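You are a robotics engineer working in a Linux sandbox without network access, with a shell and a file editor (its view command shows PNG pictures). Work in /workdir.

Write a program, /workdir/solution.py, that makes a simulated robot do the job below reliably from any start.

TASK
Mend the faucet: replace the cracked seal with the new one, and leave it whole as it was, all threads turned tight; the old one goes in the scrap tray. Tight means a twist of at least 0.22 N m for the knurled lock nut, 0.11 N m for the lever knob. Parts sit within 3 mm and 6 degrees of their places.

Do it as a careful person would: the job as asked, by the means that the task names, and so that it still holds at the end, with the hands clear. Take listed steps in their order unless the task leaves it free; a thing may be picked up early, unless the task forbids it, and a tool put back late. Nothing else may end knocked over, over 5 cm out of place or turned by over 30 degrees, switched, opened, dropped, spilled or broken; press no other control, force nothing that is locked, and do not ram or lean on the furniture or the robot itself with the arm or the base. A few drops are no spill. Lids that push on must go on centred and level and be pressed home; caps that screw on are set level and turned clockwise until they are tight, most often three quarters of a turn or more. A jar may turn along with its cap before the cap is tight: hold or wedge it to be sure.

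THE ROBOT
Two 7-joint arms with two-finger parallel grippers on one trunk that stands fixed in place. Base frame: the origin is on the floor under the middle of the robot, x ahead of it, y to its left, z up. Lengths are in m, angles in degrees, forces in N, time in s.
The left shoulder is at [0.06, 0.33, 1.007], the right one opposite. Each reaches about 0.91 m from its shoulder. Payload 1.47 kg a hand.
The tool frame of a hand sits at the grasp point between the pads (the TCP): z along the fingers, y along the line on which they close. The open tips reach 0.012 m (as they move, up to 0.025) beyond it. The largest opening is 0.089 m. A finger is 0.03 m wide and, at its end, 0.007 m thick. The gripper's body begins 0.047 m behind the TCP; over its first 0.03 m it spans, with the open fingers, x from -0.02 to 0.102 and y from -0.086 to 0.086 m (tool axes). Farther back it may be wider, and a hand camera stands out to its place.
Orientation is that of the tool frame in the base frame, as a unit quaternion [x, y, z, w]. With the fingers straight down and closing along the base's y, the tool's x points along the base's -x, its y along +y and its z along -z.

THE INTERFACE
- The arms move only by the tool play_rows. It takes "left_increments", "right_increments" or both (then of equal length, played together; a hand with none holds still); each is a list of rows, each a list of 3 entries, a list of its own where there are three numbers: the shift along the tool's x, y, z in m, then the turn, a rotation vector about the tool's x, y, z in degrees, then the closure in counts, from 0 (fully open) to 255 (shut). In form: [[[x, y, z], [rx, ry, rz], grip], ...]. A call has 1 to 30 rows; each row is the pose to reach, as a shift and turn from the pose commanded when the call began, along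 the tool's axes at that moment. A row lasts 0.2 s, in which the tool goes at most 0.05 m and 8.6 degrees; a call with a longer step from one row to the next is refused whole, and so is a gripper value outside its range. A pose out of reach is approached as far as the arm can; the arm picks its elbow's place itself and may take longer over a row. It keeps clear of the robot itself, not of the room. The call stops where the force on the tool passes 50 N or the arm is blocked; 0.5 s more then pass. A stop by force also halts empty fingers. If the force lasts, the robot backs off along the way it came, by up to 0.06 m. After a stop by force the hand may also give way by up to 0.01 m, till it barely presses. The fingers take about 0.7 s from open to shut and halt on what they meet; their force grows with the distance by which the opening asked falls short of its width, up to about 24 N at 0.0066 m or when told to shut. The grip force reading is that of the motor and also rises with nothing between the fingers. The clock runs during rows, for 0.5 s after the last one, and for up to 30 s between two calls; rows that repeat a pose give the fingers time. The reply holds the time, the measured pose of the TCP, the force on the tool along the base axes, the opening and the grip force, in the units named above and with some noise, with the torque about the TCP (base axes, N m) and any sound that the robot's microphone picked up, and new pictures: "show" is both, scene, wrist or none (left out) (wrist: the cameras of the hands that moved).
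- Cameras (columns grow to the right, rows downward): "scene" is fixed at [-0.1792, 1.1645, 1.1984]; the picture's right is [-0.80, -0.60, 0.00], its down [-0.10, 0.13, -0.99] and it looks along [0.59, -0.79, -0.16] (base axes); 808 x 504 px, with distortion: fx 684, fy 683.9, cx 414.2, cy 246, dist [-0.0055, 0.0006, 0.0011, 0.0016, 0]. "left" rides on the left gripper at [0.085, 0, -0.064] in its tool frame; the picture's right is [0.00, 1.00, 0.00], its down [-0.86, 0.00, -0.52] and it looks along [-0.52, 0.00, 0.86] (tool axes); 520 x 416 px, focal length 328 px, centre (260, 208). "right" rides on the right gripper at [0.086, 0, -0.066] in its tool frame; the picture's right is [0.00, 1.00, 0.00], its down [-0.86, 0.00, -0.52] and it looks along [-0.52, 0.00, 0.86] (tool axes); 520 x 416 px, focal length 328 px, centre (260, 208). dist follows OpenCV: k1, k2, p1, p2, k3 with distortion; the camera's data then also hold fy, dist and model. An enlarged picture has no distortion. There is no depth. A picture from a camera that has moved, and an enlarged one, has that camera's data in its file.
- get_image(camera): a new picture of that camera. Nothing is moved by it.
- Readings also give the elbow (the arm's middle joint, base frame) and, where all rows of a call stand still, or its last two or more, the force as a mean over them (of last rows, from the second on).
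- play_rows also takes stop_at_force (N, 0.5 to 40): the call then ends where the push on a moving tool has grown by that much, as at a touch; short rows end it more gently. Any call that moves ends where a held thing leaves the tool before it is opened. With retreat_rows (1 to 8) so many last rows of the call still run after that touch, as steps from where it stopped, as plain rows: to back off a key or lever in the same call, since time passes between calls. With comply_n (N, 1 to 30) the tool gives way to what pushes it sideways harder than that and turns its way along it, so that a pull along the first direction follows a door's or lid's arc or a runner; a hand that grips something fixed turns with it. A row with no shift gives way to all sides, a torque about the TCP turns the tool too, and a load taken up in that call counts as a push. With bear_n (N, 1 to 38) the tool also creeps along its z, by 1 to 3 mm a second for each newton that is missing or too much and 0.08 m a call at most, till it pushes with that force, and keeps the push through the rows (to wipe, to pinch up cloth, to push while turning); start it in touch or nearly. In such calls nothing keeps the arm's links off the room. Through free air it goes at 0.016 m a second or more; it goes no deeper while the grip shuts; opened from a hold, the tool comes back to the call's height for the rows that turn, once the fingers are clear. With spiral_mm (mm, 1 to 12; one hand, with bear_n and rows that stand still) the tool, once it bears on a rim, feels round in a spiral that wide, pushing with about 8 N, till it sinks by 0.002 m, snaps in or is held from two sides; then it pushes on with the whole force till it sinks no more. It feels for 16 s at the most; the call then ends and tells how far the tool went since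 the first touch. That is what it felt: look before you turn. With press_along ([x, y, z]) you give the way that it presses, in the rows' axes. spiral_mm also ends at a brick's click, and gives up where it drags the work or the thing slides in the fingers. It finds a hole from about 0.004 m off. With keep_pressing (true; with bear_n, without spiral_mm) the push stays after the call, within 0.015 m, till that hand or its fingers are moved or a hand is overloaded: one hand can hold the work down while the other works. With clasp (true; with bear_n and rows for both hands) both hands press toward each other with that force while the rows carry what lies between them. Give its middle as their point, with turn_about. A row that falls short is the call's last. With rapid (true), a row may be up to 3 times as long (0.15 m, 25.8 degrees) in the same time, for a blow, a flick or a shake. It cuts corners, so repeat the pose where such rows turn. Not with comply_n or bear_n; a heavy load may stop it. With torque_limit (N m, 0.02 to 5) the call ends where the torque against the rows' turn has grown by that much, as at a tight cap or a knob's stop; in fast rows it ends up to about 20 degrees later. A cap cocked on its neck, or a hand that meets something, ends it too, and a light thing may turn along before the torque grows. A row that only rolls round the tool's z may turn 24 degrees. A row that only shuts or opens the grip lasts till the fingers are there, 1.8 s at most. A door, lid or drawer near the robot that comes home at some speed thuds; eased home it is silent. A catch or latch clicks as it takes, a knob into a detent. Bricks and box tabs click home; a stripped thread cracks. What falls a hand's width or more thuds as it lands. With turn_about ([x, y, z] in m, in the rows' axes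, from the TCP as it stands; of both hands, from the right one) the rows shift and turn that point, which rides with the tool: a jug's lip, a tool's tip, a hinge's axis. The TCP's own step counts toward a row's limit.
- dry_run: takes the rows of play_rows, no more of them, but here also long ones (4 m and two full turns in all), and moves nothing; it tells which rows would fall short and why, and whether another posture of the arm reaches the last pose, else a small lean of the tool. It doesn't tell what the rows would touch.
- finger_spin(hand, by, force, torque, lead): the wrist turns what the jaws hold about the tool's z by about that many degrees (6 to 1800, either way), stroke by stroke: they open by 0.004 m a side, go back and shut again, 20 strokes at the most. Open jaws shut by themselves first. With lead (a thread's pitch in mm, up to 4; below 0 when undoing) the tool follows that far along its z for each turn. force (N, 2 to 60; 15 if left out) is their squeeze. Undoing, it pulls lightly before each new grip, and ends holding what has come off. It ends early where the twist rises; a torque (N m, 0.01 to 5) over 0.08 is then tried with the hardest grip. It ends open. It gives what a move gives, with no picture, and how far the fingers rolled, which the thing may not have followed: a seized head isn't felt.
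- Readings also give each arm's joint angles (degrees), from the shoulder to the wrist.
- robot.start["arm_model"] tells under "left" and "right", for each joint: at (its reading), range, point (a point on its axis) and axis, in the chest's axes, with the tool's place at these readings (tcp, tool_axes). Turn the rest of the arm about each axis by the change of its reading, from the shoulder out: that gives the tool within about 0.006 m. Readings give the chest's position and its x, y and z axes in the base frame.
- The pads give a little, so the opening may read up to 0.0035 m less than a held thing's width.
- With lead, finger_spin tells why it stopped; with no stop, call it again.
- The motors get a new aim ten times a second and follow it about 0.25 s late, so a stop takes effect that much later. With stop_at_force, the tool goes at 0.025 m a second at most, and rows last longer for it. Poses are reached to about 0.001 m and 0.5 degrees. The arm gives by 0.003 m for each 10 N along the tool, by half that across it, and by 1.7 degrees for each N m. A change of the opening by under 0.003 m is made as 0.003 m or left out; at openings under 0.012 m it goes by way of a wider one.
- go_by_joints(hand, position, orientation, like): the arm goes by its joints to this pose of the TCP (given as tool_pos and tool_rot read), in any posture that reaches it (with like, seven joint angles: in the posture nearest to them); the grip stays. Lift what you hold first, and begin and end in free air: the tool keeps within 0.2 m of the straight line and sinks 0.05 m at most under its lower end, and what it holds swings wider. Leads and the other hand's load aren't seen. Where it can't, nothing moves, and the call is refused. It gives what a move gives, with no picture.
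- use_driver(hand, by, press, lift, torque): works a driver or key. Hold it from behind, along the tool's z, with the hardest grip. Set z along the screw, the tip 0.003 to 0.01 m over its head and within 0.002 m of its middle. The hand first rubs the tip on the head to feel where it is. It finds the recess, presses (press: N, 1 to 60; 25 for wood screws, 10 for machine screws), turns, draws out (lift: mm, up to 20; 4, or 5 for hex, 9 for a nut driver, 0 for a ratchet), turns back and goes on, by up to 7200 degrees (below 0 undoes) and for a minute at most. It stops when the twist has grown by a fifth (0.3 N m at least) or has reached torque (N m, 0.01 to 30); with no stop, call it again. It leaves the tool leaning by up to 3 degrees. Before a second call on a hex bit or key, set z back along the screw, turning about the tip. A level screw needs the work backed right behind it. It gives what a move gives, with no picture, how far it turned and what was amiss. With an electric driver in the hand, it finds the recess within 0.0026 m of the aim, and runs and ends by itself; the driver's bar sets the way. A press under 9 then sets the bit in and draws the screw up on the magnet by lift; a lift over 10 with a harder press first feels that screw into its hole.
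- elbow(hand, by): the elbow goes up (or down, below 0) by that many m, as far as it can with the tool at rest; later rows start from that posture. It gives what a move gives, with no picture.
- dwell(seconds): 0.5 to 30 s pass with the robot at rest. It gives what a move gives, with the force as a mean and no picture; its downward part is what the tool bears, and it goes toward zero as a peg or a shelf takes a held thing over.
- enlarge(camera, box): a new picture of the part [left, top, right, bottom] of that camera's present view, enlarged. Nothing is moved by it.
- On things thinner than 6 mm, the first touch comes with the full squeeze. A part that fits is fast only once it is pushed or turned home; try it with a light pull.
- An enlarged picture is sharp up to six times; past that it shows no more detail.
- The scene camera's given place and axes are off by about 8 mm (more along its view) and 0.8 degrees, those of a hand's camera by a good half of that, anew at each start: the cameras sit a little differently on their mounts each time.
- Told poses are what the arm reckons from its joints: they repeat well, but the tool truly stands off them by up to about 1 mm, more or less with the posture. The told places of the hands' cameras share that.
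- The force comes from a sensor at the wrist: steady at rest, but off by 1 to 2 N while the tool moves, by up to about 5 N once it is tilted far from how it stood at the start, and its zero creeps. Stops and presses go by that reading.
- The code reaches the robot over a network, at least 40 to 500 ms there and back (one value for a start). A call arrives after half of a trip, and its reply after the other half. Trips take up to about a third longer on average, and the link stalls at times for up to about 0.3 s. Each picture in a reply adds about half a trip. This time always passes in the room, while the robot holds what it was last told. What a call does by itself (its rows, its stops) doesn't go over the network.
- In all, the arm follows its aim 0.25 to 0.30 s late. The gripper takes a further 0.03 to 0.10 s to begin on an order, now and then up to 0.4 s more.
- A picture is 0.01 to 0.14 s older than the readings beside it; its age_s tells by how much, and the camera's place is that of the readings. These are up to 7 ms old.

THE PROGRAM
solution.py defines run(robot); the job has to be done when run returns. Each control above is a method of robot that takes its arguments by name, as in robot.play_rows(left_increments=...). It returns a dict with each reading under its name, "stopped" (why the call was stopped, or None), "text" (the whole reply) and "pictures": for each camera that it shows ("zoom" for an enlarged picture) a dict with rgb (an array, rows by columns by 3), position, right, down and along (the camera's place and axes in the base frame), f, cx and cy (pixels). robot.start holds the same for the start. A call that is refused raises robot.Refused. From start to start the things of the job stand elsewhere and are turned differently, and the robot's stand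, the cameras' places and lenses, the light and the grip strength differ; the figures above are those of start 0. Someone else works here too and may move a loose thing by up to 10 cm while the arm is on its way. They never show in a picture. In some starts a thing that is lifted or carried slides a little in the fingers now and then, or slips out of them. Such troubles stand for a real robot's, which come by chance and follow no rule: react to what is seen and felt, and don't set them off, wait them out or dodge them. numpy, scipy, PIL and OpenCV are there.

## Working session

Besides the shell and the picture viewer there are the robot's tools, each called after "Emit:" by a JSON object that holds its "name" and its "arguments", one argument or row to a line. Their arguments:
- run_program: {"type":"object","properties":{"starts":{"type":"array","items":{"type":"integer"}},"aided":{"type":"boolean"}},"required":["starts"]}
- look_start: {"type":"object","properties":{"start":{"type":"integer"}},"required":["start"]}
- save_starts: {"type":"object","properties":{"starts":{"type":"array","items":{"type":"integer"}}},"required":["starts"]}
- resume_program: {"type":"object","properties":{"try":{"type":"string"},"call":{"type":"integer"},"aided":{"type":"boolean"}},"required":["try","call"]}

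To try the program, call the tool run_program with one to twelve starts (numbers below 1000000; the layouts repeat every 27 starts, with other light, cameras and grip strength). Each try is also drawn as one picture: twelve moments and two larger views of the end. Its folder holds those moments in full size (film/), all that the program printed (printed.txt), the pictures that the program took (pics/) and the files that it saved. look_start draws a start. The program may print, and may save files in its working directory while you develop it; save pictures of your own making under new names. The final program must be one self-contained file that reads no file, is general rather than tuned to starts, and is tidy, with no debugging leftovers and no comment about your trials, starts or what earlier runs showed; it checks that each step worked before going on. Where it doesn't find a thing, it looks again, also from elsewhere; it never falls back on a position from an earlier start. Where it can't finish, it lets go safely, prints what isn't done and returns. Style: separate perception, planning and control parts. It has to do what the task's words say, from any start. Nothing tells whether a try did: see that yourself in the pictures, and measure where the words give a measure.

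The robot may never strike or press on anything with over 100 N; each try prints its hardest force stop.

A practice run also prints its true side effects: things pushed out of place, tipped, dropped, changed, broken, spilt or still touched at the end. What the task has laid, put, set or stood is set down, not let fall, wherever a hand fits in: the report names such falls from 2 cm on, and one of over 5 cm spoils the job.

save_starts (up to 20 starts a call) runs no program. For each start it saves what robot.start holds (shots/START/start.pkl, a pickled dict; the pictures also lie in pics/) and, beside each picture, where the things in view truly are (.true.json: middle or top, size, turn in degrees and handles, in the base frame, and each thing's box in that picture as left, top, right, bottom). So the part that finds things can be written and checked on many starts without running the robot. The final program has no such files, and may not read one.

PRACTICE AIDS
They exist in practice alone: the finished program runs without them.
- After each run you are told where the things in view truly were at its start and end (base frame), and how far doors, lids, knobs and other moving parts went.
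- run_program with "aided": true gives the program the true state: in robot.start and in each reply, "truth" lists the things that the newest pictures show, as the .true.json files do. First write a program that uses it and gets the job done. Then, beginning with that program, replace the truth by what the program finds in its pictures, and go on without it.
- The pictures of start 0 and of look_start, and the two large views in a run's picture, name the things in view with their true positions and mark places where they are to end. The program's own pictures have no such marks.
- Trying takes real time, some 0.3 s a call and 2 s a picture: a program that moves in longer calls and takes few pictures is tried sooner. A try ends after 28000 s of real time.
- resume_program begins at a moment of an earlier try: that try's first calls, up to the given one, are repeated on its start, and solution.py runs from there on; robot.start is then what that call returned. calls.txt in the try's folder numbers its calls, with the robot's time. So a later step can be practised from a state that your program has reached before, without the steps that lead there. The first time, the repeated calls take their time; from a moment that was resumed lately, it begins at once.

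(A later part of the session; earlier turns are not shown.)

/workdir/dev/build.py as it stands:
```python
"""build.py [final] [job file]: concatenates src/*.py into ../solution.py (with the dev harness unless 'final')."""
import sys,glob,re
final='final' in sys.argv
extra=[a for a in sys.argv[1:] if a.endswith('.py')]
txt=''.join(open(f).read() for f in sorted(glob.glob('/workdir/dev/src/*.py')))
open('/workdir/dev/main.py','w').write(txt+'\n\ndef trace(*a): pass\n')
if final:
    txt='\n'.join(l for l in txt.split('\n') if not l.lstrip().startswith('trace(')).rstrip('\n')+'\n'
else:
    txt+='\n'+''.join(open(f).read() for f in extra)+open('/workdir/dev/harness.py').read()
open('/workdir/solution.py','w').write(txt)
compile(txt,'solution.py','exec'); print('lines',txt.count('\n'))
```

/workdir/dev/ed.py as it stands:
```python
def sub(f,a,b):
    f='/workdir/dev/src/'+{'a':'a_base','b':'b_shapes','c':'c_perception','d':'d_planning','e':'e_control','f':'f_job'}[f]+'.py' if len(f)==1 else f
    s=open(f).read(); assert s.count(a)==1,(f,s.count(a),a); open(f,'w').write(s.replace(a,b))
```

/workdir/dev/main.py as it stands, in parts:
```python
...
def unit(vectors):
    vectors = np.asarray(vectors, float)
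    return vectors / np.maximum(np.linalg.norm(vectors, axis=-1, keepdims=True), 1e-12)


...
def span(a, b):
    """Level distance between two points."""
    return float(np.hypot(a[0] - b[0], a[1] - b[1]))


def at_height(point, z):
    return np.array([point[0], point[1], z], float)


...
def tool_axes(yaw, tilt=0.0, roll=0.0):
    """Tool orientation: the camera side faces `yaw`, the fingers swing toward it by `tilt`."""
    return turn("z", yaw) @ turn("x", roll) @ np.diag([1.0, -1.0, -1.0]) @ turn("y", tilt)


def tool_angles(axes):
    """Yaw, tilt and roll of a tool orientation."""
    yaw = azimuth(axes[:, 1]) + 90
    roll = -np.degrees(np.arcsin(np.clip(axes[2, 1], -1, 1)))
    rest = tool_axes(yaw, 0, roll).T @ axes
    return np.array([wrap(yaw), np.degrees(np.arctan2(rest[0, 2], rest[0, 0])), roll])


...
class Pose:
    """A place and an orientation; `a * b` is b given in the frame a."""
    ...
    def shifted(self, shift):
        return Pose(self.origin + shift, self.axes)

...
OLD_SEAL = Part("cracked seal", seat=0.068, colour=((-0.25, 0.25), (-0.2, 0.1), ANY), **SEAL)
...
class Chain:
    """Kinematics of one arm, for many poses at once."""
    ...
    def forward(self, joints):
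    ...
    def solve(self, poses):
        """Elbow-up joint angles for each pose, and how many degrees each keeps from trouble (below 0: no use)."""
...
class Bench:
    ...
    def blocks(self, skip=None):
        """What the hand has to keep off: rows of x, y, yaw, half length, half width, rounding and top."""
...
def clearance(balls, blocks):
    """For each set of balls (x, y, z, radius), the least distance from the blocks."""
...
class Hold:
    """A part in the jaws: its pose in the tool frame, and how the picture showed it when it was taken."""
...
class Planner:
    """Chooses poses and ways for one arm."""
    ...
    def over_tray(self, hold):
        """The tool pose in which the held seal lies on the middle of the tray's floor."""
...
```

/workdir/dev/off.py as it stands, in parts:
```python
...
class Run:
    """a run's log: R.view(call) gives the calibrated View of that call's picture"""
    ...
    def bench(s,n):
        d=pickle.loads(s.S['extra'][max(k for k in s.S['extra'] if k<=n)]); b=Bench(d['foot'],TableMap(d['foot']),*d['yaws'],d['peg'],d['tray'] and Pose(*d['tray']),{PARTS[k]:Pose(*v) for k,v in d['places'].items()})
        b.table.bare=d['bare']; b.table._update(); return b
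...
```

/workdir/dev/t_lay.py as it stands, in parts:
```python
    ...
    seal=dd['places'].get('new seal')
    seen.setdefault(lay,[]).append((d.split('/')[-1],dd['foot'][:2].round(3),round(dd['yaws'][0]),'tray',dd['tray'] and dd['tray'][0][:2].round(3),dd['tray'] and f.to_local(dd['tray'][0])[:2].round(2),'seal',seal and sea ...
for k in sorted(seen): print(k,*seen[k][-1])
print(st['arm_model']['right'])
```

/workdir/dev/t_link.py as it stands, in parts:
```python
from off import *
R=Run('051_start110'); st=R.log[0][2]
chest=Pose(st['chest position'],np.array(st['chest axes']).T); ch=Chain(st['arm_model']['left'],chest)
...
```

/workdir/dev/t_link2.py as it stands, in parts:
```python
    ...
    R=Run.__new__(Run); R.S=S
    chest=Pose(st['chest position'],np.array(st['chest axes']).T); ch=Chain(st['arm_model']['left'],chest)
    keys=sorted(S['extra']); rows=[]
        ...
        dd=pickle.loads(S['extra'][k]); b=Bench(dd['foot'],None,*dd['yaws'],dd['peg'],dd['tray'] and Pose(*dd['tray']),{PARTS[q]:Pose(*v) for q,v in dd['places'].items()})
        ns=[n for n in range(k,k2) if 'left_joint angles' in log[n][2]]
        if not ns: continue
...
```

```bash
cd /workdir/dev; cp -r src src_v051
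cat > e1.py <<'E'
from ed import sub
sub('d','''    def outward(self, point):
''','''    def forearm(self, joints):
        """Balls (x, y, z, radius) around the forearm and the wrist's housing."""
        _, _, points, directions = self.forward(joints)
        wrist, back, across = points[:, 5], unit(points[:, 3] - points[:, 5]), directions[:, 5]
        balls = [(length, 0, 0.05) for length in np.arange(0, 0.3, 0.05)]
        balls += [(length, side, 0.04) for length in (0, 0.05) for side in (-0.05, 0.05)]
        return np.stack([np.c_[wrist + length * back + side * across, np.full(len(joints), radius)]
                         for length, side, radius in balls], 1)

    def outward(self, point):
''')
sub('d','''            margins = margins.reshape(len(batch), -1).min(1)
            folded = joints[:, 1].reshape(len(batch), -1).min(1) < 4
            total = np.where(margins > 0, costs[batch] + np.maximum(0, 1 - margins / 12) + 0.7 * folded, np.inf)
''','''            room = clearance(self.chain.forearm(joints), self.bench.blocks())
            margins, room, shoulder = (values.reshape(len(batch), -1).min(1) for values in (margins, room, joints[:, 1]))
            total = costs[batch] + np.maximum(0, 1 - margins / 12) + 0.7 * (shoulder < 4) + crowding(room, 0.03)
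            total[margins <= 0] = np.inf
''')
sub('d','''            costs += np.where(gaps > 0.001, 4 * np.maximum(0, 1 - gaps / wanted) ** 2, np.inf)
''','''            costs += crowding(gaps, wanted)
''')
sub('d','''def finger_balls(opening):
''','''def crowding(gaps, wanted):
    """The cost of gaps that are smaller than wanted."""
    return np.where(gaps > 0.001, 4 * np.maximum(0, 1 - gaps / wanted) ** 2, np.inf)


def finger_balls(opening):
''')
sub('d','''                if gap > widest + 0.003 and self.chain.solve(way[::3])[1].min() > -3:
                    best, widest = corners, gap
''','''                if gap <= widest + 0.003:
                    continue
                joints, margins = self.chain.solve(way[::2])
                gap = min(gap, clearance(self.chain.forearm(joints), self.bench.blocks(hold and hold.part)).min())
                if gap > widest + 0.003 and margins.min() > -3:
                    best, widest = corners, gap
''')
E
python3 e1.py; python3 build.py
cat > t_far.py <<'E'
from off import *
R=Run('051_start110'); st=R.log[0][2]
chest=Pose(st['chest position'],np.array(st['chest axes']).T); ch=Chain(st['arm_model']['left'],chest)
b=R.bench(370); P=Planner(ch,R.cam,b)
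h=Hold(OLD_SEAL, Pose([0.003, 0, 0.016], tool_axes(0, 25).T),.02)
for n in (372,374,375): print(n,clearance(ch.forearm(np.array([R.log[n][2]['left_joint angles']],float)),b.blocks()))
f0,t0,p0=b.foot.copy(),b.tray,b.peg.copy(); pl0=dict(b.places)
for df in (0,.07,-.07,-.035):
  for dt in ((0,0),(.02,-.02),(.05,-.05),(.05,.05),(-.05,-.05),(0,-.09),(.09,0)):
    s=np.array([0,df,0]); b.foot=f0+s; b.peg=p0+s; b.places={k:v.shifted(s) for k,v in pl0.items()}; b.tray=t0.shifted(s+[*dt,0])
    g=P.over_tray(h); d=span(at_height(ch.shoulder,.74),b.tray.origin)
    if g is None: print(df,dt,round(d,3),None); continue
    J,m=ch.solve([g]); print(df,dt,round(d,3),tool_angles(g.axes).round(),J[0].round(),m.round(1),clearance(ch.forearm(J),b.blocks()).round(3))
E
python3 t_far.py
```

```text
lines 2302
372 [0.0436]
374 [-0.0175]
375 [-0.0173]
0 (0, 0) 0.857 [-12.  40.  -0.] [ 28.  80.  -0.  39. -26.  24.  36.] [4.4] [0.02]
0 (0.02, -0.02) 0.884 None
0 (0.05, -0.05) 0.925 None
0 (0.05, 0.05) 0.882 None
0 (-0.05, -0.05) 0.838 [-46.  33.  -0.] [ 30.  75.   0.  44.  18.  30. -29.] [10.3] [0.038]
0 (0, -0.09) 0.901 None
0 (0.09, 0) 0.939 None
0.07 (0, 0) 0.828 [ 3. 33. -0.] [ 25.  74.  -0.  44. -27.  34.  46.] [14.3] [0.063]
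0.07 (0.02, -0.02) 0.854 [-8. 40. -0.] [ 24.  78.  -0.  42. -27.  23.  37.] [3.1] [0.048]
0.07 (0.05, -0.05) 0.894 None
0.07 (0.05, 0.05) 0.858 [ 7. 46. -0.] [ 21.  81.  -0.  37. -47.  27.  64.] [6.9] [0.025]
0.07 (-0.05, -0.05) 0.804 [-32.  25.  -0.] [27. 67.  0. 55.  4. 33. -8.] [12.9] [0.068]
0.07 (0, -0.09) 0.866 [-23.  40.  -0.] [28. 84. -0. 33. -9. 24. 12.] [3.5] [0.085]
0.07 (0.09, 0) 0.912 None
-0.07 (0, 0) 0.891 None
-0.07 (0.02, -0.02) 0.918 None
-0.07 (0.05, -0.05) 0.96 None
-0.07 (0.05, 0.05) 0.911 None
-0.07 (-0.05, -0.05) 0.876 None
-0.07 (0, -0.09) 0.94 None
-0.07 (0.09, 0) 0.969 None
-0.035 (0, 0) 0.874 None
-0.035 (0.02, -0.02) 0.901 None
-0.035 (0.05, -0.05) 0.942 None
-0.035 (0.05, 0.05) 0.896 None
-0.035 (-0.05, -0.05) 0.856 [-48.  40.  -0.] [ 32.  79.   0.  40.  26.  24. -37.] [4.] [0.037]
-0.035 (0, -0.09) 0.92 None
-0.035 (0.09, 0) 0.953 None
```

```bash
cd /workdir/dev; cat src/c_perception.py
```

```text
# =============================================================================
# Perception
# =============================================================================

def camera_pose(picture):
    axes = np.array([picture["right"], picture["down"], picture["along"]], float).T
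    return Pose(picture["position"], Rotation.from_matrix(axes).as_matrix())


class View:
    """One picture with its camera's pose, the pose and opening of the hand, and the table's tint in that camera."""

    def __init__(self, picture, pose, tool=None, opening=FULL_OPENING, wood=None):
        self.pose, self.tool, self.opening, self.wood = pose, tool, opening, wood
        self.focal = np.array([picture["f"], picture.get("fy", picture["f"])], float)
        self.centre = np.array([picture["cx"], picture["cy"]], float) - 0.5
        rgb = np.asarray(picture["rgb"])
        if picture.get("dist") is not None:
            matrix = np.array([[self.focal[0], 0, self.centre[0]], [0, self.focal[1], self.centre[1]], [0, 0, 1]])
            rgb = cv2.undistort(rgb, matrix, np.array(picture["dist"], float))
        self.rgb = rgb.astype(np.float32)
        self.size = np.array(rgb.shape[1::-1])
        self.tensors = {}

    def project(self, points):
        local = self.pose.to_local(points)
        return self.centre + self.focal * local[..., :2] / np.maximum(local[..., 2:], 1e-3)

    def ray(self, pixel):
        return unit(self.pose.axes @ np.r_[(np.asarray(pixel) - self.centre) / self.focal, 1])

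    def on_level(self, pixel, z):
        ray = self.ray(pixel)
        return self.pose.origin + ray * (z - self.pose.origin[2]) / ray[2]

    def scale(self, point):
        """Pixels per m at the point."""
        return self.focal[0] / max(self.pose.to_local(point)[2], 0.02)

    def shows(self, points, border=2):
        pixels = self.project(points)
        return np.all((pixels >= border) & (pixels < self.size - 1 - border), axis=-1)


class HandCamera:
    """A hand's camera: where it is told to sit on the tool, and where it has been found to sit."""

    def __init__(self, picture, tool):
        self.told_mount = tool.inverse() * camera_pose(picture)
        self.mount = self.told_mount
        self.lens = View(picture, Pose())
        self.wood = None

    def view(self, picture, opening):
        tool = camera_pose(picture) * self.told_mount.inverse()
        return View(picture, tool * self.mount, tool, opening, self.wood)

    def box_around(self, tool, point, radius):
        """The part of the picture that shows a ball around the point, or None if that is most of it."""
        local = (tool * self.mount).to_local(point)
        size = self.lens.size
        half = max(self.lens.scale(local) * radius / unit(local)[2], size[1] / 12) * size / size[1]
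        if half[1] > 0.45 * size[1]:
            return None
        middle = np.clip(self.lens.project(local), half, size - half)
        return [int(v) for v in np.round(np.r_[middle - half, middle + half])]

    def tool_for(self, point, distance, yaw, tilt):
        """The tool pose from which the camera looks right at the point."""
        axes = tool_axes(yaw, tilt)
        return Pose(point - axes @ self.mount.to_world([0, 0, distance]), axes)


def speckle_map(view):
    """High where the picture is finely speckled in all directions, as the stone slab is."""
    grey = cv2.GaussianBlur(view.rgb.mean(2), (0, 0), 0.7)
    fine = np.sqrt(np.maximum(cv2.cornerMinEigenVal(grey, 3, 3), 0))
    coarse = cv2.GaussianBlur(grey, (0, 0), 3)
    edges = np.hypot(cv2.Sobel(coarse, -1, 1, 0), cv2.Sobel(coarse, -1, 0, 1)) / 8
    low = ndimage.percentile_filter((fine - 0.85 * edges)[::2, ::2], 15, size=8)
    return cv2.GaussianBlur(cv2.resize(low, tuple(int(v) for v in view.size)), (0, 0), 6)


def slab_pixel(view):
    """The middle of the speckled slab in the picture, or None."""
    speckle = speckle_map(view)
    if speckle.max() < 0.8:
        return None
    rows, columns = np.nonzero(speckle > 0.4 * speckle.max())
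    pixels, peak = np.c_[columns, rows], np.unravel_index(speckle.argmax(), speckle.shape)[::-1]
    return pixels[np.linalg.norm(pixels - peak, axis=1) < 110].mean(0)


def meeting_point(origins, rays):
    """The point nearest to all rays, and its largest distance from one."""
    across = np.eye(3) - np.einsum("ni,nj->nij", rays, rays)
    point = np.linalg.lstsq(across.sum(0), np.einsum("nij,nj->i", across, origins), rcond=None)[0]
    return point, np.linalg.norm(np.einsum("nij,nj->ni", across, point - origins), axis=1).max()


def redness(rgb):
    red, green, blue = np.moveaxis(rgb, -1, 0)
    return np.minimum(2 * (red - green), red + blue - 2 * green) / (red + green + blue + 40)


def red_dot_pixel(view, guess, reach):
    """Where the knob's red dot is in the picture, within `reach` of the guess, or None."""
    scale = view.scale(guess)
    radius = 0.0062 * scale
    shrink = max(1.0, radius / 6)
    red = cv2.resize(redness(cv2.GaussianBlur(view.rgb, (0, 0), 0.5 + shrink / 2)), None, fx=1 / shrink, fy=1 / shrink)
    radius /= shrink
    half = int(2.3 * radius) + 1
    distance = np.hypot(*np.mgrid[-half:half + 1, -half:half + 1])
    core = (distance < 0.75 * radius).astype(np.float32)
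    around = cv2.dilate(cv2.blur(red, (3, 3)), ((distance > 1.8 * radius) & (distance < 2.3 * radius)).astype(np.uint8))
    score = cv2.filter2D(red, -1, core / core.sum()) - np.maximum(around, 0)
    pixels = (np.stack(np.mgrid[:red.shape[0], :red.shape[1]][::-1], -1) + 0.5) * shrink - 0.5
    score[np.linalg.norm(pixels - view.project(guess), axis=-1) > reach * scale] = -1
    best = np.unravel_index(score.argmax(), score.shape)
    trace('dot score', score[best])
    return pixels[best] if score[best] > 0.03 else None


def edge_tensor(view, blur):
    """Products of the colour picture's slopes, scaled so that an edge gives about its relative contrast."""
    blur = round(2 ** (round(2 * np.log2(blur)) / 2), 2)
    if blur not in view.tensors:
        smooth = cv2.GaussianBlur(view.rgb, (0, 0), blur)
        level = cv2.GaussianBlur(view.rgb.mean(2), (0, 0), 3 + 2 * blur) + 30
        gain = (2.5 * (blur + 0.7) / 8 / level)[..., None]
        dx, dy = cv2.Sobel(smooth, -1, 1, 0) * gain, cv2.Sobel(smooth, -1, 0, 1) * gain
        view.tensors[blur] = np.dstack([(dx * dx).mean(2), (dx * dy).mean(2), (dy * dy).mean(2)])
    return view.tensors[blur]


def sample(image, pixels):
    flat = pixels.reshape(-1, 2).astype(np.float32)
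    padded = np.vstack([flat, np.zeros((-len(flat) % 1024, 2), np.float32)]).reshape(-1, 1024, 2)
    values = cv2.remap(image, padded, None, cv2.INTER_LINEAR)
    return values.reshape(-1, *image.shape[2:])[:len(flat)].reshape(*pixels.shape[:-1], *image.shape[2:])


def inside_fingers(points, opening):
    """Whether points of the tool frame lie in a finger."""
    outward, back = np.abs(points[..., 1]) - opening / 2, tip_reach(opening) - points[..., 2]
    return (np.abs(points[..., 0]) < PAD_HALF_WIDTH + 0.001) & (back > -0.001) & (outward > -0.0005) \
        & (outward < 0.01 + 0.5 * back)


def hidden(view, points, bodies=()):
    """Whether the fingers or the bodies, given as (shape, pose), hide each point from the camera."""
    steps = np.r_[np.arange(0.0005, 0.01, 0.0005), np.arange(0.01, 0.16, 0.0015)]
    rays = points[:, None] + unit(view.pose.origin - points)[:, None] * steps[:, None]
    blocked = np.zeros(rays.shape[:2], bool)
    for shape, pose in bodies:
        blocked |= shape.contains(pose.to_local(rays))
    covered = blocked.any(1)
    if view.tool is not None:
        depths = np.arange(0.03, 0.125, 0.002)
        near = view.pose.origin + unit(points - view.pose.origin)[:, None] * depths[:, None]
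        ahead = depths < np.linalg.norm(points - view.pose.origin, axis=1)[:, None]
        covered |= (inside_fingers(view.tool.to_local(near), view.opening) & ahead).any(1)
    return covered | ~view.shows(points, 3)


def edge_support(view, points, directions, pose, twists, blur, contrast):
    """For each twist of the pose, how well the picture's edges lie on the given ones (0 to 1)."""
    tensor, scores = edge_tensor(view, blur), []
    for chunk in np.array_split(twists, 1 + len(twists) * len(points) // 400000):
        axes = Rotation.from_rotvec(chunk[:, 3:], degrees=True).as_matrix() @ pose.axes
        world = points @ axes.transpose(0, 2, 1) + (pose.origin + chunk[:, :3])[:, None]
        pixels = view.project(world)
        u, v = np.moveaxis(unit(view.project(world + 1e-4 * directions @ axes.transpose(0, 2, 1)) - pixels), -1, 0)
        xx, xy, yy = np.moveaxis(sample(tensor, pixels), -1, 0)
        along = np.maximum(xx * u * u + 2 * xy * u * v + yy * v * v, 0)
        across = np.maximum(xx + yy - along, 0)
        scores.append(((np.sqrt(across) - np.sqrt(along)) / (np.sqrt(xx + yy) + contrast)).mean(1))
    return np.concatenate(scores)


@dataclass
class Fit:
    pose: Pose
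    score: float


def best_of(fits):
    return max(fits, key=lambda fit: fit.score)


def slide(vector):
    return np.r_[vector, 0, 0, 0]


def swivel(vector, about=(0, 0, 0)):
    """A turn by the rotation vector about a point that is given relative to the pose's origin."""
    return np.r_[np.cross(about, np.radians(vector)), vector]


def level_slides(reach):
    return [slide([reach, 0, 0]), slide([0, reach, 0])]


def fit_shape(view, shape, guess, freedoms, bodies=(), contrast=0.12, budget=6000, trials=4, accept=None, costs=None):
    """Moves the shape from the guess, by up to each of the twists `freedoms`, until its edges lie on the picture's.

    `costs` are taken off the score for the full use of each freedom; `accept` can turn down a pose.
    """
    def scores_of(shares, blur):
        support = edge_support(view, points, directions, guess, shares @ freedoms, max(1, blur), contrast)
        return support if costs is None else support - np.abs(shares) @ costs

    def visible(pose):
        points, directions = shape.edges(pose.to_local(view.pose.origin))
        seen = ~hidden(view, pose.to_world(points), [(shape, pose), *bodies])
        return points[seen], directions[seen]

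    points, directions = visible(guess)
    if len(points) < 10:
        return Fit(guess, 0.0)
    freedoms, home = np.array(freedoms, float), view.project(guess.to_world(points))
    moved = np.array([view.project(guess.nudged(twist / 50).to_world(points)) for twist in freedoms])
    travel = 50 * np.percentile(np.linalg.norm(moved - home, axis=-1), 90, axis=1) + 1e-6
    pitch = 1.5
    while np.prod(2 * np.ceil(travel / pitch) + 1) > budget:
        pitch *= 1.15
    counts = np.ceil(travel / pitch).astype(int)
    grid = np.stack(np.meshgrid(*[np.arange(-n, n + 1) / n for n in counts], indexing="ij"), -1)
    shares = grid.reshape(-1, len(counts))
    scores = scores_of(shares, 0.55 * pitch)
    peaks = np.flatnonzero(ndimage.maximum_filter(scores.reshape(grid.shape[:-1]), 3).ravel() == scores)
    around = np.stack(np.meshgrid(*[[0, -1, 1]] * len(counts)), -1).reshape(-1, len(counts))
    best = Fit(guess, 0.0)
    for peak in peaks[np.argsort(-scores[peaks])][:trials]:
        share, step = shares[peak], pitch * 0.7
        points, directions = visible(guess.nudged(share @ freedoms))
        if len(points) < 10:
            continue
        while step > 0.06:
            for _ in range(6):
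                tried = np.clip(share + around * step / travel, -1.15, 1.15)
                support = scores_of(tried, 0.8 * step)
                share = tried[support.argmax()]
                if support.argmax() == 0:
                    break
            step /= 2
        pose = guess.nudged(share @ freedoms)
        if support.max() > best.score and (accept is None or accept(pose)):
            best = Fit(pose, float(support.max()))
    return best


def sight_dot(view, guess, reach):
    """The exact pixel of the middle of the knob's red dot, or None."""
    pixel = red_dot_pixel(view, guess, reach)
    if pixel is None:
        return None
    rough = view.pose.origin + view.ray(pixel) * np.linalg.norm(guess - view.pose.origin)
    freedoms = [slide(0.003 * view.pose.axes[:, 0]), slide(0.003 * view.pose.axes[:, 1]),
                slide(0.1 * (rough - view.pose.origin))]
    fit = fit_shape(view, DOT, Pose(rough), freedoms)
    trace('dot fit', fit.score, np.linalg.norm(fit.pose.origin - view.pose.origin) / np.linalg.norm(guess - view.pose.origin))
    return view.project(fit.pose.origin) if fit.score > 0.3 else None


def calibrate(camera, sightings, dot, height=None):
    """Finds the camera's true mount and the dot's place from (view, pixel) pairs. Returns the dot and the misfit."""
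    def misses(values):
        mount, point = camera.told_mount.nudged(values[:6]), values[6:]
        errors = []
        for view, pixel in sightings:
            local = (view.tool * mount).to_local(point)
            errors.append((local[:2] - local[2] * (pixel - view.centre) / view.focal) / (0.003 * local[2]))
        errors += [values[:3] / 0.005, values[3:6] / 0.5, [0.0 if height is None else (point[2] - height) / 0.0001]]
        return np.concatenate(errors)

    result = least_squares(misses, np.r_[np.zeros(6), dot], x_scale=[1e-3] * 3 + [1] * 3 + [1e-3] * 3, loss="soft_l1")
    camera.mount = camera.told_mount.nudged(result.x[:6])
    trace('mount', result.x[:3] * 1000, result.x[3:6], 'dot', result.x[6:], 'res', result.fun[:-7].round(1))
    return result.x[6:], float(np.median(np.abs(result.fun[:-7])))


def tints(rgb):
    """Warmth, greenness and brightness on a log scale; shadows hardly change the first two."""
    red, green, blue = np.moveaxis(np.log(rgb + 8), -1, 0)
    return np.stack([red - blue, 2 * green - red - blue, green], -1)


def circle(pose, radius, height, count=48):
    return pose.to_world(radius * heading(np.arange(count) * 360 / count) + UP * height)


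def table_tint(view, foot):
    points = np.vstack([circle(Pose(foot), radius, 0) for radius in np.arange(0.1, 0.2, 0.01)])
    return np.median(tints(sample(view.rgb, view.project(points[~hidden(view, points)]))), axis=0) * [1, 1, 0]


def has_colour(view, part, pose, bodies=()):
    """Whether the picture has the part's colour where the part would show it; glare on metal passes too."""
    points = circle(pose, *part.swatch)
    points = points[~hidden(view, points, bodies)]
    around = circle(pose, part.shape.radius + 0.012, 0)
    around = around[~hidden(view, around, [(part.shape, pose)])]
    if len(points) < 8 or len(around) < 4:
        return False
    rgb = sample(view.rgb, view.project(points))
    if np.median(rgb.max(1)) > 243 and not part.rubber:
        return True
    colour = np.median(tints(rgb), axis=0) - view.wood
    colour[2] -= np.median(tints(sample(view.rgb, view.project(around)))[:, 2])
    trace(None, setattr(view, 'colour', colour))
    return all(low <= value <= high for value, (low, high) in zip(colour, part.colour))


def bare_wood(view, points):
    """Whether the picture shows plain table at each of these points of the table's plane."""
    if "wood" not in view.tensors:
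        tint = tints(cv2.GaussianBlur(view.rgb, (0, 0), 1.2)) - view.wood
        tensor = edge_tensor(view, 1.4)
        plain = (tint[..., 0] > -0.16) & (tint[..., 0] < 0.27) & (np.abs(tint[..., 1]) < 0.11) \
            & (tensor[..., 0] + tensor[..., 2] < 0.4 ** 2)
        view.tensors["wood"] = plain.astype(np.float32)
    return sample(view.tensors["wood"], view.project(points)) > 0.5


class TableMap:
    """Where the table has been seen bare, on a grid around the faucet."""

    CELL, HALF = 0.004, 130

    def __init__(self, foot):
        self.foot = foot
        steps = np.arange(-self.HALF, self.HALF + 1) * self.CELL
        self.points = foot + np.stack(np.meshgrid(steps, steps, [0.0], indexing="ij"), -1)[:, :, 0]
        self.bare = np.zeros(self.points.shape[:2], bool)
        self.room = np.zeros(self.bare.shape)

    def _update(self):
        cluttered = ndimage.label(~self.bare)[0]
        specks = np.bincount(cluttered.ravel())[cluttered] <= 4
        self.room = ndimage.distance_transform_edt(self.bare | specks) * self.CELL

    def add(self, view):
        self.bare |= bare_wood(view, self.points)
        self._update()

    def revise(self, view, spot, radius, bodies):
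        near = np.linalg.norm(self.points - spot, axis=-1) < radius
        points = self.points[near]
        self.bare[near] = np.where(hidden(view, points, bodies), self.bare[near], bare_wood(view, points))
        self._update()

    def changes(self, view, explained):
        """The middles of the thickest spots where the table was bare and is not in this picture, unless `explained`."""
        odd = (self.room > self.CELL) & view.shows(self.points, 3) & ~bare_wood(view, self.points)
        odd[odd] = ~(hidden(view, self.points[odd]) | explained(self.points[odd]))
        depth = ndimage.distance_transform_edt(ndimage.binary_fill_holes(ndimage.binary_closing(odd))) * self.CELL
        spots, count = ndimage.label(depth > 0.007)
        peaks = ndimage.maximum_position(ndimage.gaussian_filter(depth, 1), spots, range(1, count + 1)) if count else []
        return [self.points[peak] for peak in sorted(peaks, key=lambda peak: -depth[peak])[:4]]

    def room_at(self, points):
        """How far the bare table reaches around each point."""
        cells = np.round((np.asarray(points) - self.foot)[..., :2] / self.CELL).astype(int) + self.HALF
        return self.room[tuple(np.moveaxis(np.clip(cells, 0, 2 * self.HALF), -1, 0))]

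    def surrounds(self, point):
        """Whether there is bare table on several sides of a small thing at the point."""
        return np.mean(self.room_at(circle(Pose(point), 0.042, 0)) > 0) > 0.5


def fit_yaw(view, shape, guess, reach, bodies=()):
    return fit_shape(view, shape, guess, [swivel(UP * reach)], bodies)


def find_tray(view, table_z):
    """The tray's pose if the picture shows all of it, else None."""
    tint = tints(cv2.GaussianBlur(view.rgb, (0, 0), 1.0)) - view.wood
    red = ((tint[..., 1] < -0.22) & (tint[..., 0] > -0.1)).astype(np.uint8)
    red = cv2.morphologyEx(red, cv2.MORPH_OPEN, np.ones((3, 3), np.uint8))
    best = Fit(None, 0.2)
    for contour in cv2.findContours(red, cv2.RETR_EXTERNAL, cv2.CHAIN_APPROX_SIMPLE)[0]:
        corners = np.array([view.on_level(pixel, table_z + TRAY_RIM) for pixel in cv2.convexHull(contour)[:, 0]])
        (x, y), sides, yaw = cv2.minAreaRect((corners[:, :2] * 1000).astype(np.float32))
        if 80 < min(sides) and max(sides) < 150:
            guess = upright([x / 1000, y / 1000, table_z], yaw)
            fit = fit_shape(view, TRAY, guess, [*level_slides(0.015), swivel(UP * 8)])
            trace('tray', sides, fit.pose, fit.score)
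            best = best_of((best, fit))
    return best.pose


def shows_tray(view, pose):
    """Whether the tray stands at that pose; the fingers may hide some of it."""
    return fit_shape(view, TRAY, pose, [*level_slides(0.005), swivel(UP * 3)]).score > 0.47


def fit_lying(view, part, guess, reach, possible=None):
    """Fits the part where it lies within `reach` of the guess; `possible` can rule out places."""
    def accept(pose):
        return (possible is None or possible(pose.origin)) and has_colour(view, part, pose)

    if part.sides and part is not LEVER:
        return best_of(fit_shape(view, part.shape, upright(guess.origin, yaw), [*level_slides(reach), swivel(UP * 18)],
                                 trials=2, accept=accept) for yaw in range(0, 360, 30))
    wide = reach > 0.03
    fit = fit_shape(view, LEVER_HUB if part is LEVER else part.shape, guess, level_slides(reach),
                    budget=25000 if wide else 6000, trials=10 if wide else 4, accept=accept)
    if part is LEVER and fit.score:
        fit = fit_yaw(view, HANDLE, fit.pose, 180)
        fit = fit_shape(view, part.shape, fit.pose, [*level_slides(0.002), swivel(UP * 3)])
    return fit


def find_lying(view, part, guess, reach, possible=None, least=0.22):
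    """The pose in which the part lies within `reach` of the guess, or None."""
    fit = fit_lying(view, part, guess, reach, possible)
    trace('lying', part.name, fit.pose, fit.score, getattr(view, 'colour', None))
    return fit.pose if fit.score > least else None


def recognise(view, part, guess, reach, possible):
    """The form of the part, upright or fallen, that fits the picture best near the guess, and its fit."""
    fits = {form: fit_lying(view, form, guess, reach, possible) for form in (part, *FALLEN.get(part, ()))}
    trace('forms', part.name, guess, [round(fit.score, 2) for fit in fits.values()], max(fits.values(), key=lambda f: f.score).pose)
    return max(fits.items(), key=lambda item: item[1].score)


def fit_held(view, shape, held, reach, swing, cost, pivot=None, bodies=()):
    """Fits a held thing, which can slide between the pads at a cost and swing about their axis. Poses: tool frame."""
    guess, across = view.tool * held, view.tool.axes[:, 1]
    ray = unit(guess.origin - view.pose.origin)
    about = UP * 0 if pivot is None else view.tool.to_world(pivot) - guess.origin
    freedoms = [slide(reach * ray), slide(reach * unit(np.cross(across, ray))), swivel(swing * across, about),
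                slide(0.0006 * across)]
    fit = fit_shape(view, shape, guess, freedoms, bodies, trials=6, costs=[cost, cost, 0.02, 0])
    return Fit(view.tool.inverse() * fit.pose, fit.score)
```

```bash
cd /workdir/dev; cat src/a_base.py; sed -n 60,213p src/b_shapes.py
```

```text
"""Mend the faucet: strip it, swap the cracked seal for the new one, build it up again.

Parts of this file: geometry, shapes of the things, perception, planning, control, skills, the job.
Lengths are in m, angles in degrees, forces in N.
"""
from contextlib import suppress
from dataclasses import dataclass, field, replace

import cv2
import numpy as np
from scipy import ndimage
from scipy.optimize import least_squares
from scipy.spatial.transform import Rotation


class Failure(Exception):
    """A step cannot be completed."""


class Slipped(Failure):
    """The held part has left the fingers."""


# =============================================================================
# Geometry
# =============================================================================

UP = np.array([0.0, 0.0, 1.0])
FULL_OPENING = 0.0888
PAD_HALF_WIDTH = 0.015


def unit(vectors):
    vectors = np.asarray(vectors, float)
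    return vectors / np.maximum(np.linalg.norm(vectors, axis=-1, keepdims=True), 1e-12)


def wrap(angle, period=360.0):
    return (angle + period / 2) % period - period / 2


def heading(angle):
    """Level unit vector(s) with the given azimuth."""
    angle = np.radians(angle)
    return np.stack([np.cos(angle), np.sin(angle), np.zeros_like(angle)], -1)


def azimuth(vector):
    return float(np.degrees(np.arctan2(vector[1], vector[0])))


def span(a, b):
    """Level distance between two points."""
    return float(np.hypot(a[0] - b[0], a[1] - b[1]))


def at_height(point, z):
    return np.array([point[0], point[1], z], float)


def turn(axis, angle):
    return Rotation.from_euler(axis, angle, degrees=True).as_matrix()


def tool_axes(yaw, tilt=0.0, roll=0.0):
    """Tool orientation: the camera side faces `yaw`, the fingers swing toward it by `tilt`."""
    return turn("z", yaw) @ turn("x", roll) @ np.diag([1.0, -1.0, -1.0]) @ turn("y", tilt)


def tool_angles(axes):
    """Yaw, tilt and roll of a tool orientation."""
    yaw = azimuth(axes[:, 1]) + 90
    roll = -np.degrees(np.arcsin(np.clip(axes[2, 1], -1, 1)))
    rest = tool_axes(yaw, 0, roll).T @ axes
    return np.array([wrap(yaw), np.degrees(np.arctan2(rest[0, 2], rest[0, 0])), roll])


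def tip_reach(opening):
    """How far the fingertips reach beyond the TCP at this opening."""
    return np.sqrt(0.055 ** 2 - (opening / 2 - 0.0089) ** 2) - 0.03004


class Pose:
    """A place and an orientation; `a * b` is b given in the frame a."""

    def __init__(self, origin=(0, 0, 0), axes=None):
        self.origin = np.array(origin, float)
        self.axes = np.eye(3) if axes is None else np.array(axes, float)

    def __mul__(self, other):
        return Pose(self.origin + self.axes @ other.origin, self.axes @ other.axes)

    def inverse(self):
        return Pose(-self.axes.T @ self.origin, self.axes.T)

    def to_world(self, points):
        return np.asarray(points, float) @ self.axes.T + self.origin

    def to_local(self, points):
        return (np.asarray(points, float) - self.origin) @ self.axes

    def shifted(self, shift):
        return Pose(self.origin + shift, self.axes)

    def nudged(self, twist):
        """Shifted by twist[:3] and turned about its own origin by the rotation vector twist[3:]."""
        rotation = Rotation.from_rotvec(twist[3:], degrees=True).as_matrix()
        return Pose(self.origin + twist[:3], rotation @ self.axes)

    @property
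    def yaw(self):
        return azimuth(self.axes[:, 0])

    @property
    def lean(self):
        return float(np.degrees(np.arccos(np.clip(self.axes[2, 2], -1, 1))))


def upright(origin, yaw=0.0):
    return Pose(origin, turn("z", yaw))


def tool_pose(origin, yaw, tilt=0.0):
    return Pose(origin, tool_axes(yaw, tilt))


        return np.vstack(points) * self.stretch, unit(np.vstack(directions) * self.stretch)


class Turned:
    """A shape in another attitude. Its frame lies on the table, under the middle of its round body."""

    def __init__(self, shape, axes):
        levels = shape.edges(np.ones(3))[0] @ axes[2]
        self.shape, self.radius, self.height = shape, shape.radius, np.ptp(levels)
        self.frame = Pose(at_height(-axes[:, 2] * shape.height / 2, -levels.min()), axes)

    def contains(self, points):
        return self.shape.contains(self.frame.to_local(points))

    def edges(self, eye):
        points, directions = self.shape.edges(self.frame.to_local(eye))
        return self.frame.to_world(points), directions @ self.frame.axes.T


def ring_section(inner, outer, height):
    return [(inner, 0), (outer, 0), (outer, height), (inner, height)]


def seal_shape(width=0.0515):
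    """A seal, squeezed to that width along y."""
    rims = [(25.5, 1.4), (25.5, 7.6), (19.4, 7.6), (19.4, 1.4)]
    section = [(20.8, 0), (24.1, 0), *rims[:2], (24.1, 9), (20.8, 9), *rims[2:]]
    return Shape(section, rims, stretch=(1, min(1, width / 0.0515), 1))


def square_lines(half_x, half_y, height):
    corners = [(half_x, half_y), (-half_x, half_y), (-half_x, -half_y), (half_x, -half_y)]
    return [((*corners[i - 1], height), (*corners[i], height)) for i in range(4)]


def tube_point(distance):
    """The middle of the spout's tube at this distance from its hub's axis, in the spout's frame."""
    return np.array([distance, 0, 0.0235 + 0.404 * distance])


def tube_between(near, far):
    return 1000 * tube_point(near / 1000), 1000 * tube_point(far / 1000), 9.9


def spout_shape(lower_rims=1):
    """The spout with the top seal on its hub. The bore's lower rim, which tells its lean, can count more than once."""
    rims = [(25.7, 57.6), (19.6, 57.6), (19.6, 50.5)] + [(19.6, 0)] * lower_rims
    return Shape(ring_section(19.5, 25.5, 57.6), rims, tube=tube_between(28, 160))


DOT = Shape(rims=[(5.85, 0)])
TUBE = Shape(tube=tube_between(45, 160))
HANDLE_EDGES = [((24, side * 7.8, 12), (80, side * 7.8, 20)) for side in (-1, 1)] + [((81.5, -7, 20), (81.5, 7, 20))]
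HANDLE = Shape(lines=HANDLE_EDGES)
POST = Shape([(0, 68), (18.75, 68), (18.75, 142), (17.4, 145), (16.2, 145), (16.2, 156), (15.2, 158), (12.6, 158),
              (12.6, 171), (5.5, 172), (5.5, 192), (3, 192), (3, 201), (0, 202)],
             rims=[(12.6, 171), (15.2, 158), (16.2, 156), (18.75, 142), (2.8, 200.5)])
PEG = Shape([(0, 12), (19.1, 12), (19.1, 65.5), (16, 69), (0, 69)], rims=[(16, 69), (19.2, 65.5)],
            lines=square_lines(35, 35, 12))
FAUCET = Shape(lines=square_lines(75, 55, 55) + [np.add(edge, (0, 0, 172)) for edge in HANDLE_EDGES]
               + [np.add(edge, (-150, 95, 0)) for edge in square_lines(35, 35, 12)])
LOAD = Shape(ring_section(0, 34, 34))  # encloses any of the small parts
TRAY = Shape(lines=square_lines(55, 55, 28) + square_lines(51, 51, 28))

DOT_LEVEL = 0.2136
POST_TOP = 0.2025
SHOULDER = 0.145
SLAB_TOP = 0.055
TRAY_FLOOR, TRAY_RIM = 0.003, 0.028
PEG_FOOT, PEG_TOP = 0.012, 0.069
PEG_FROM_FAUCET = np.array([-0.150, 0.095, 0.0])
ANY = (-9, 9)


@dataclass(frozen=True, eq=False)
class Part:
    """A part of the faucet. Its frame lies in the middle of its underside.

    `seat`: the height of that point over the table when the part is in place; `width`: what the jaws read on it;
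    `swatch`: (radius, height) of a circle on it that shows its colour; `colour`: the ranges of its warmth,
    greenness and brightness there, relative to the table; `grab`: how far over its underside the fingertips end;
    `catch`: how far over its seat it meets the step of the post that guides it;
    `pitch` and `twist`: of its thread, and the twist that counts as tight; `handle`: which way along x it has one;
    `sides`: the hand's yaws from which it can be gripped, the plain one first (none: it is round);
    `hook`: how far over the peg the middle of a fallen part is swept to turn it over.
    """
    name: str
    shape: Shape
    seat: float
    width: float
    swatch: tuple
    colour: tuple
    grab: float = 0.0015
    catch: float = 0.0
    pitch: float = 0.0
    twist: float = 0.0
    rubber: bool = False
    handle: int = 0
    sides: tuple = ()
    hook: float = 0.0


CHROME = ((-1.2, 0), ANY, ANY)
KNOB = Part("lever knob",
            Shape([(0, 0), (12.2, 0), (12.2, 9), (13.3, 12), (13.3, 17), (8.75, 21.1), (0, 21.1)],
                  rims=[(5.85, 21.4), (8.75, 21.1), (13.3, 17)]),
            seat=0.1925, width=0.027, swatch=(0.003, 0.021), colour=(ANY, (-9, -0.2), ANY),
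            grab=0.004, pitch=0.001, twist=0.11)
LEVER_HUB = Shape([(0, 0), (19.7, 0), (19.9, 17), (16.9, 20.6), (0, 20.6)],
                  rims=[(16.9, 20.6), (19.9, 17), (19.7, 0)])
LEVER = Part("faucet lever",
             Shape(LEVER_HUB.section * 1000, LEVER_HUB.rims * 1000, HANDLE_EDGES + square_lines(5.3, 5.3, 20.5)),
             seat=0.172, width=0.039, swatch=(0.012, 0.0205), colour=CHROME, grab=0.003, catch=0.018,
             handle=1, sides=(0, 180, 30, -30, 150, -150))
DOME = Part("dome cover",
            Shape([(12.95, 0), (24.9, 0), (24.9, 5), (24, 8.8), (22, 11.5), (18, 13.6), (12.95, 14)],
                  rims=[(12.95, 14), (24.9, 0)]),
            seat=0.158, width=0.048, swatch=(0.018, 0.0135), colour=CHROME, catch=0.012)
NUT = Part("knurled lock nut", Shape(ring_section(17, 25.4, 13.2), rims=[(17, 13.2), (25.35, 13.2), (25.6, 0)]),
           seat=0.145, width=0.050, swatch=(0.021, 0.013), colour=((0.15, 9), (-0.1, 9), ANY), pitch=0.0015, twist=0.22)
GLIDE = Part("glide ring", Shape(ring_section(19.3, 26.5, 9), rims=[(19.3, 9), (26.8, 9), (26.5, 0)]),
             seat=0.136, width=0.053, swatch=(0.023, 0.009), colour=((-0.9, -0.1), ANY, (-0.5, 9)), catch=0.007)
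SEAL = dict(shape=seal_shape(), width=0.051, swatch=(0.0225, 0.009), grab=0.001, rubber=True)
TOP_SEAL = Part("blue top seal", seat=0.127, colour=((-9, -0.7), ANY, ANY), **SEAL)
OLD_SEAL = Part("cracked seal", seat=0.068, colour=((-0.25, 0.25), (-0.2, 0.1), ANY), **SEAL)
NEW_SEAL = Part("new seal", seat=0.068, colour=((-0.9, 0.2), ANY, (-9, -0.6)), **SEAL)
SPOUT = Part("swivel spout", spout_shape(), seat=0.077, width=0.020, swatch=(0.0227, 0.059), colour=TOP_SEAL.colour,
             sides=(180,))
FREE_SPOUT = spout_shape(lower_rims=2)


def fallen(part, axes, underside=Shape(), **changes):
    """The part as it lies in another attitude, with the further edges of its underside."""
    rims, lines = np.vstack([part.shape.rims, underside.rims]), np.vstack([part.shape.lines, underside.lines])
    shape = Turned(Shape(part.shape.section * 1000, rims * 1000, lines * 1000), axes)
    return replace(part, name="fallen " + part.name, shape=shape, swatch=(part.swatch[0], shape.height - 0.002),
                   colour=CHROME if part is KNOB else part.colour, **changes)


OVER = turn("y", 180)
KNOB_UNDERSIDE = Shape(rims=[(12.2, 0), (12.2, 9), (13.3, 11.3)])
KNOB_FLANK = Shape(rims=KNOB_UNDERSIDE.rims * 1000,
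                   lines=[[radius * heading(angle) + UP * height for radius, height in band]
                          for angle in range(0, 360, 12)
                          for band in (((12.2, 1), (12.2, 8)), ((13.3, 12), (13.3, 16.5)), ((13, 17.3), (9, 20.9)))])
FALLEN = {KNOB: [fallen(KNOB, OVER, KNOB_UNDERSIDE),
                 fallen(KNOB, turn("y", 83), KNOB_FLANK, grab=0.006, sides=(0, 180))],
          DOME: [fallen(DOME, OVER, Shape(rims=[(14.2, 0), (12.9, 1.6)]), hook=0.0075)],
          NUT: [fallen(NUT, OVER, Shape(rims=[(18.2, 0), (17, 1.4)]), hook=0.0075)],
          LEVER: [fallen(LEVER, OVER, Shape(lines=square_lines(5.3, 5.3, 0)), handle=-1, hook=0.035)]}

SOFT_GRIP = 0.038  # the opening that carries a seal without folding it
```

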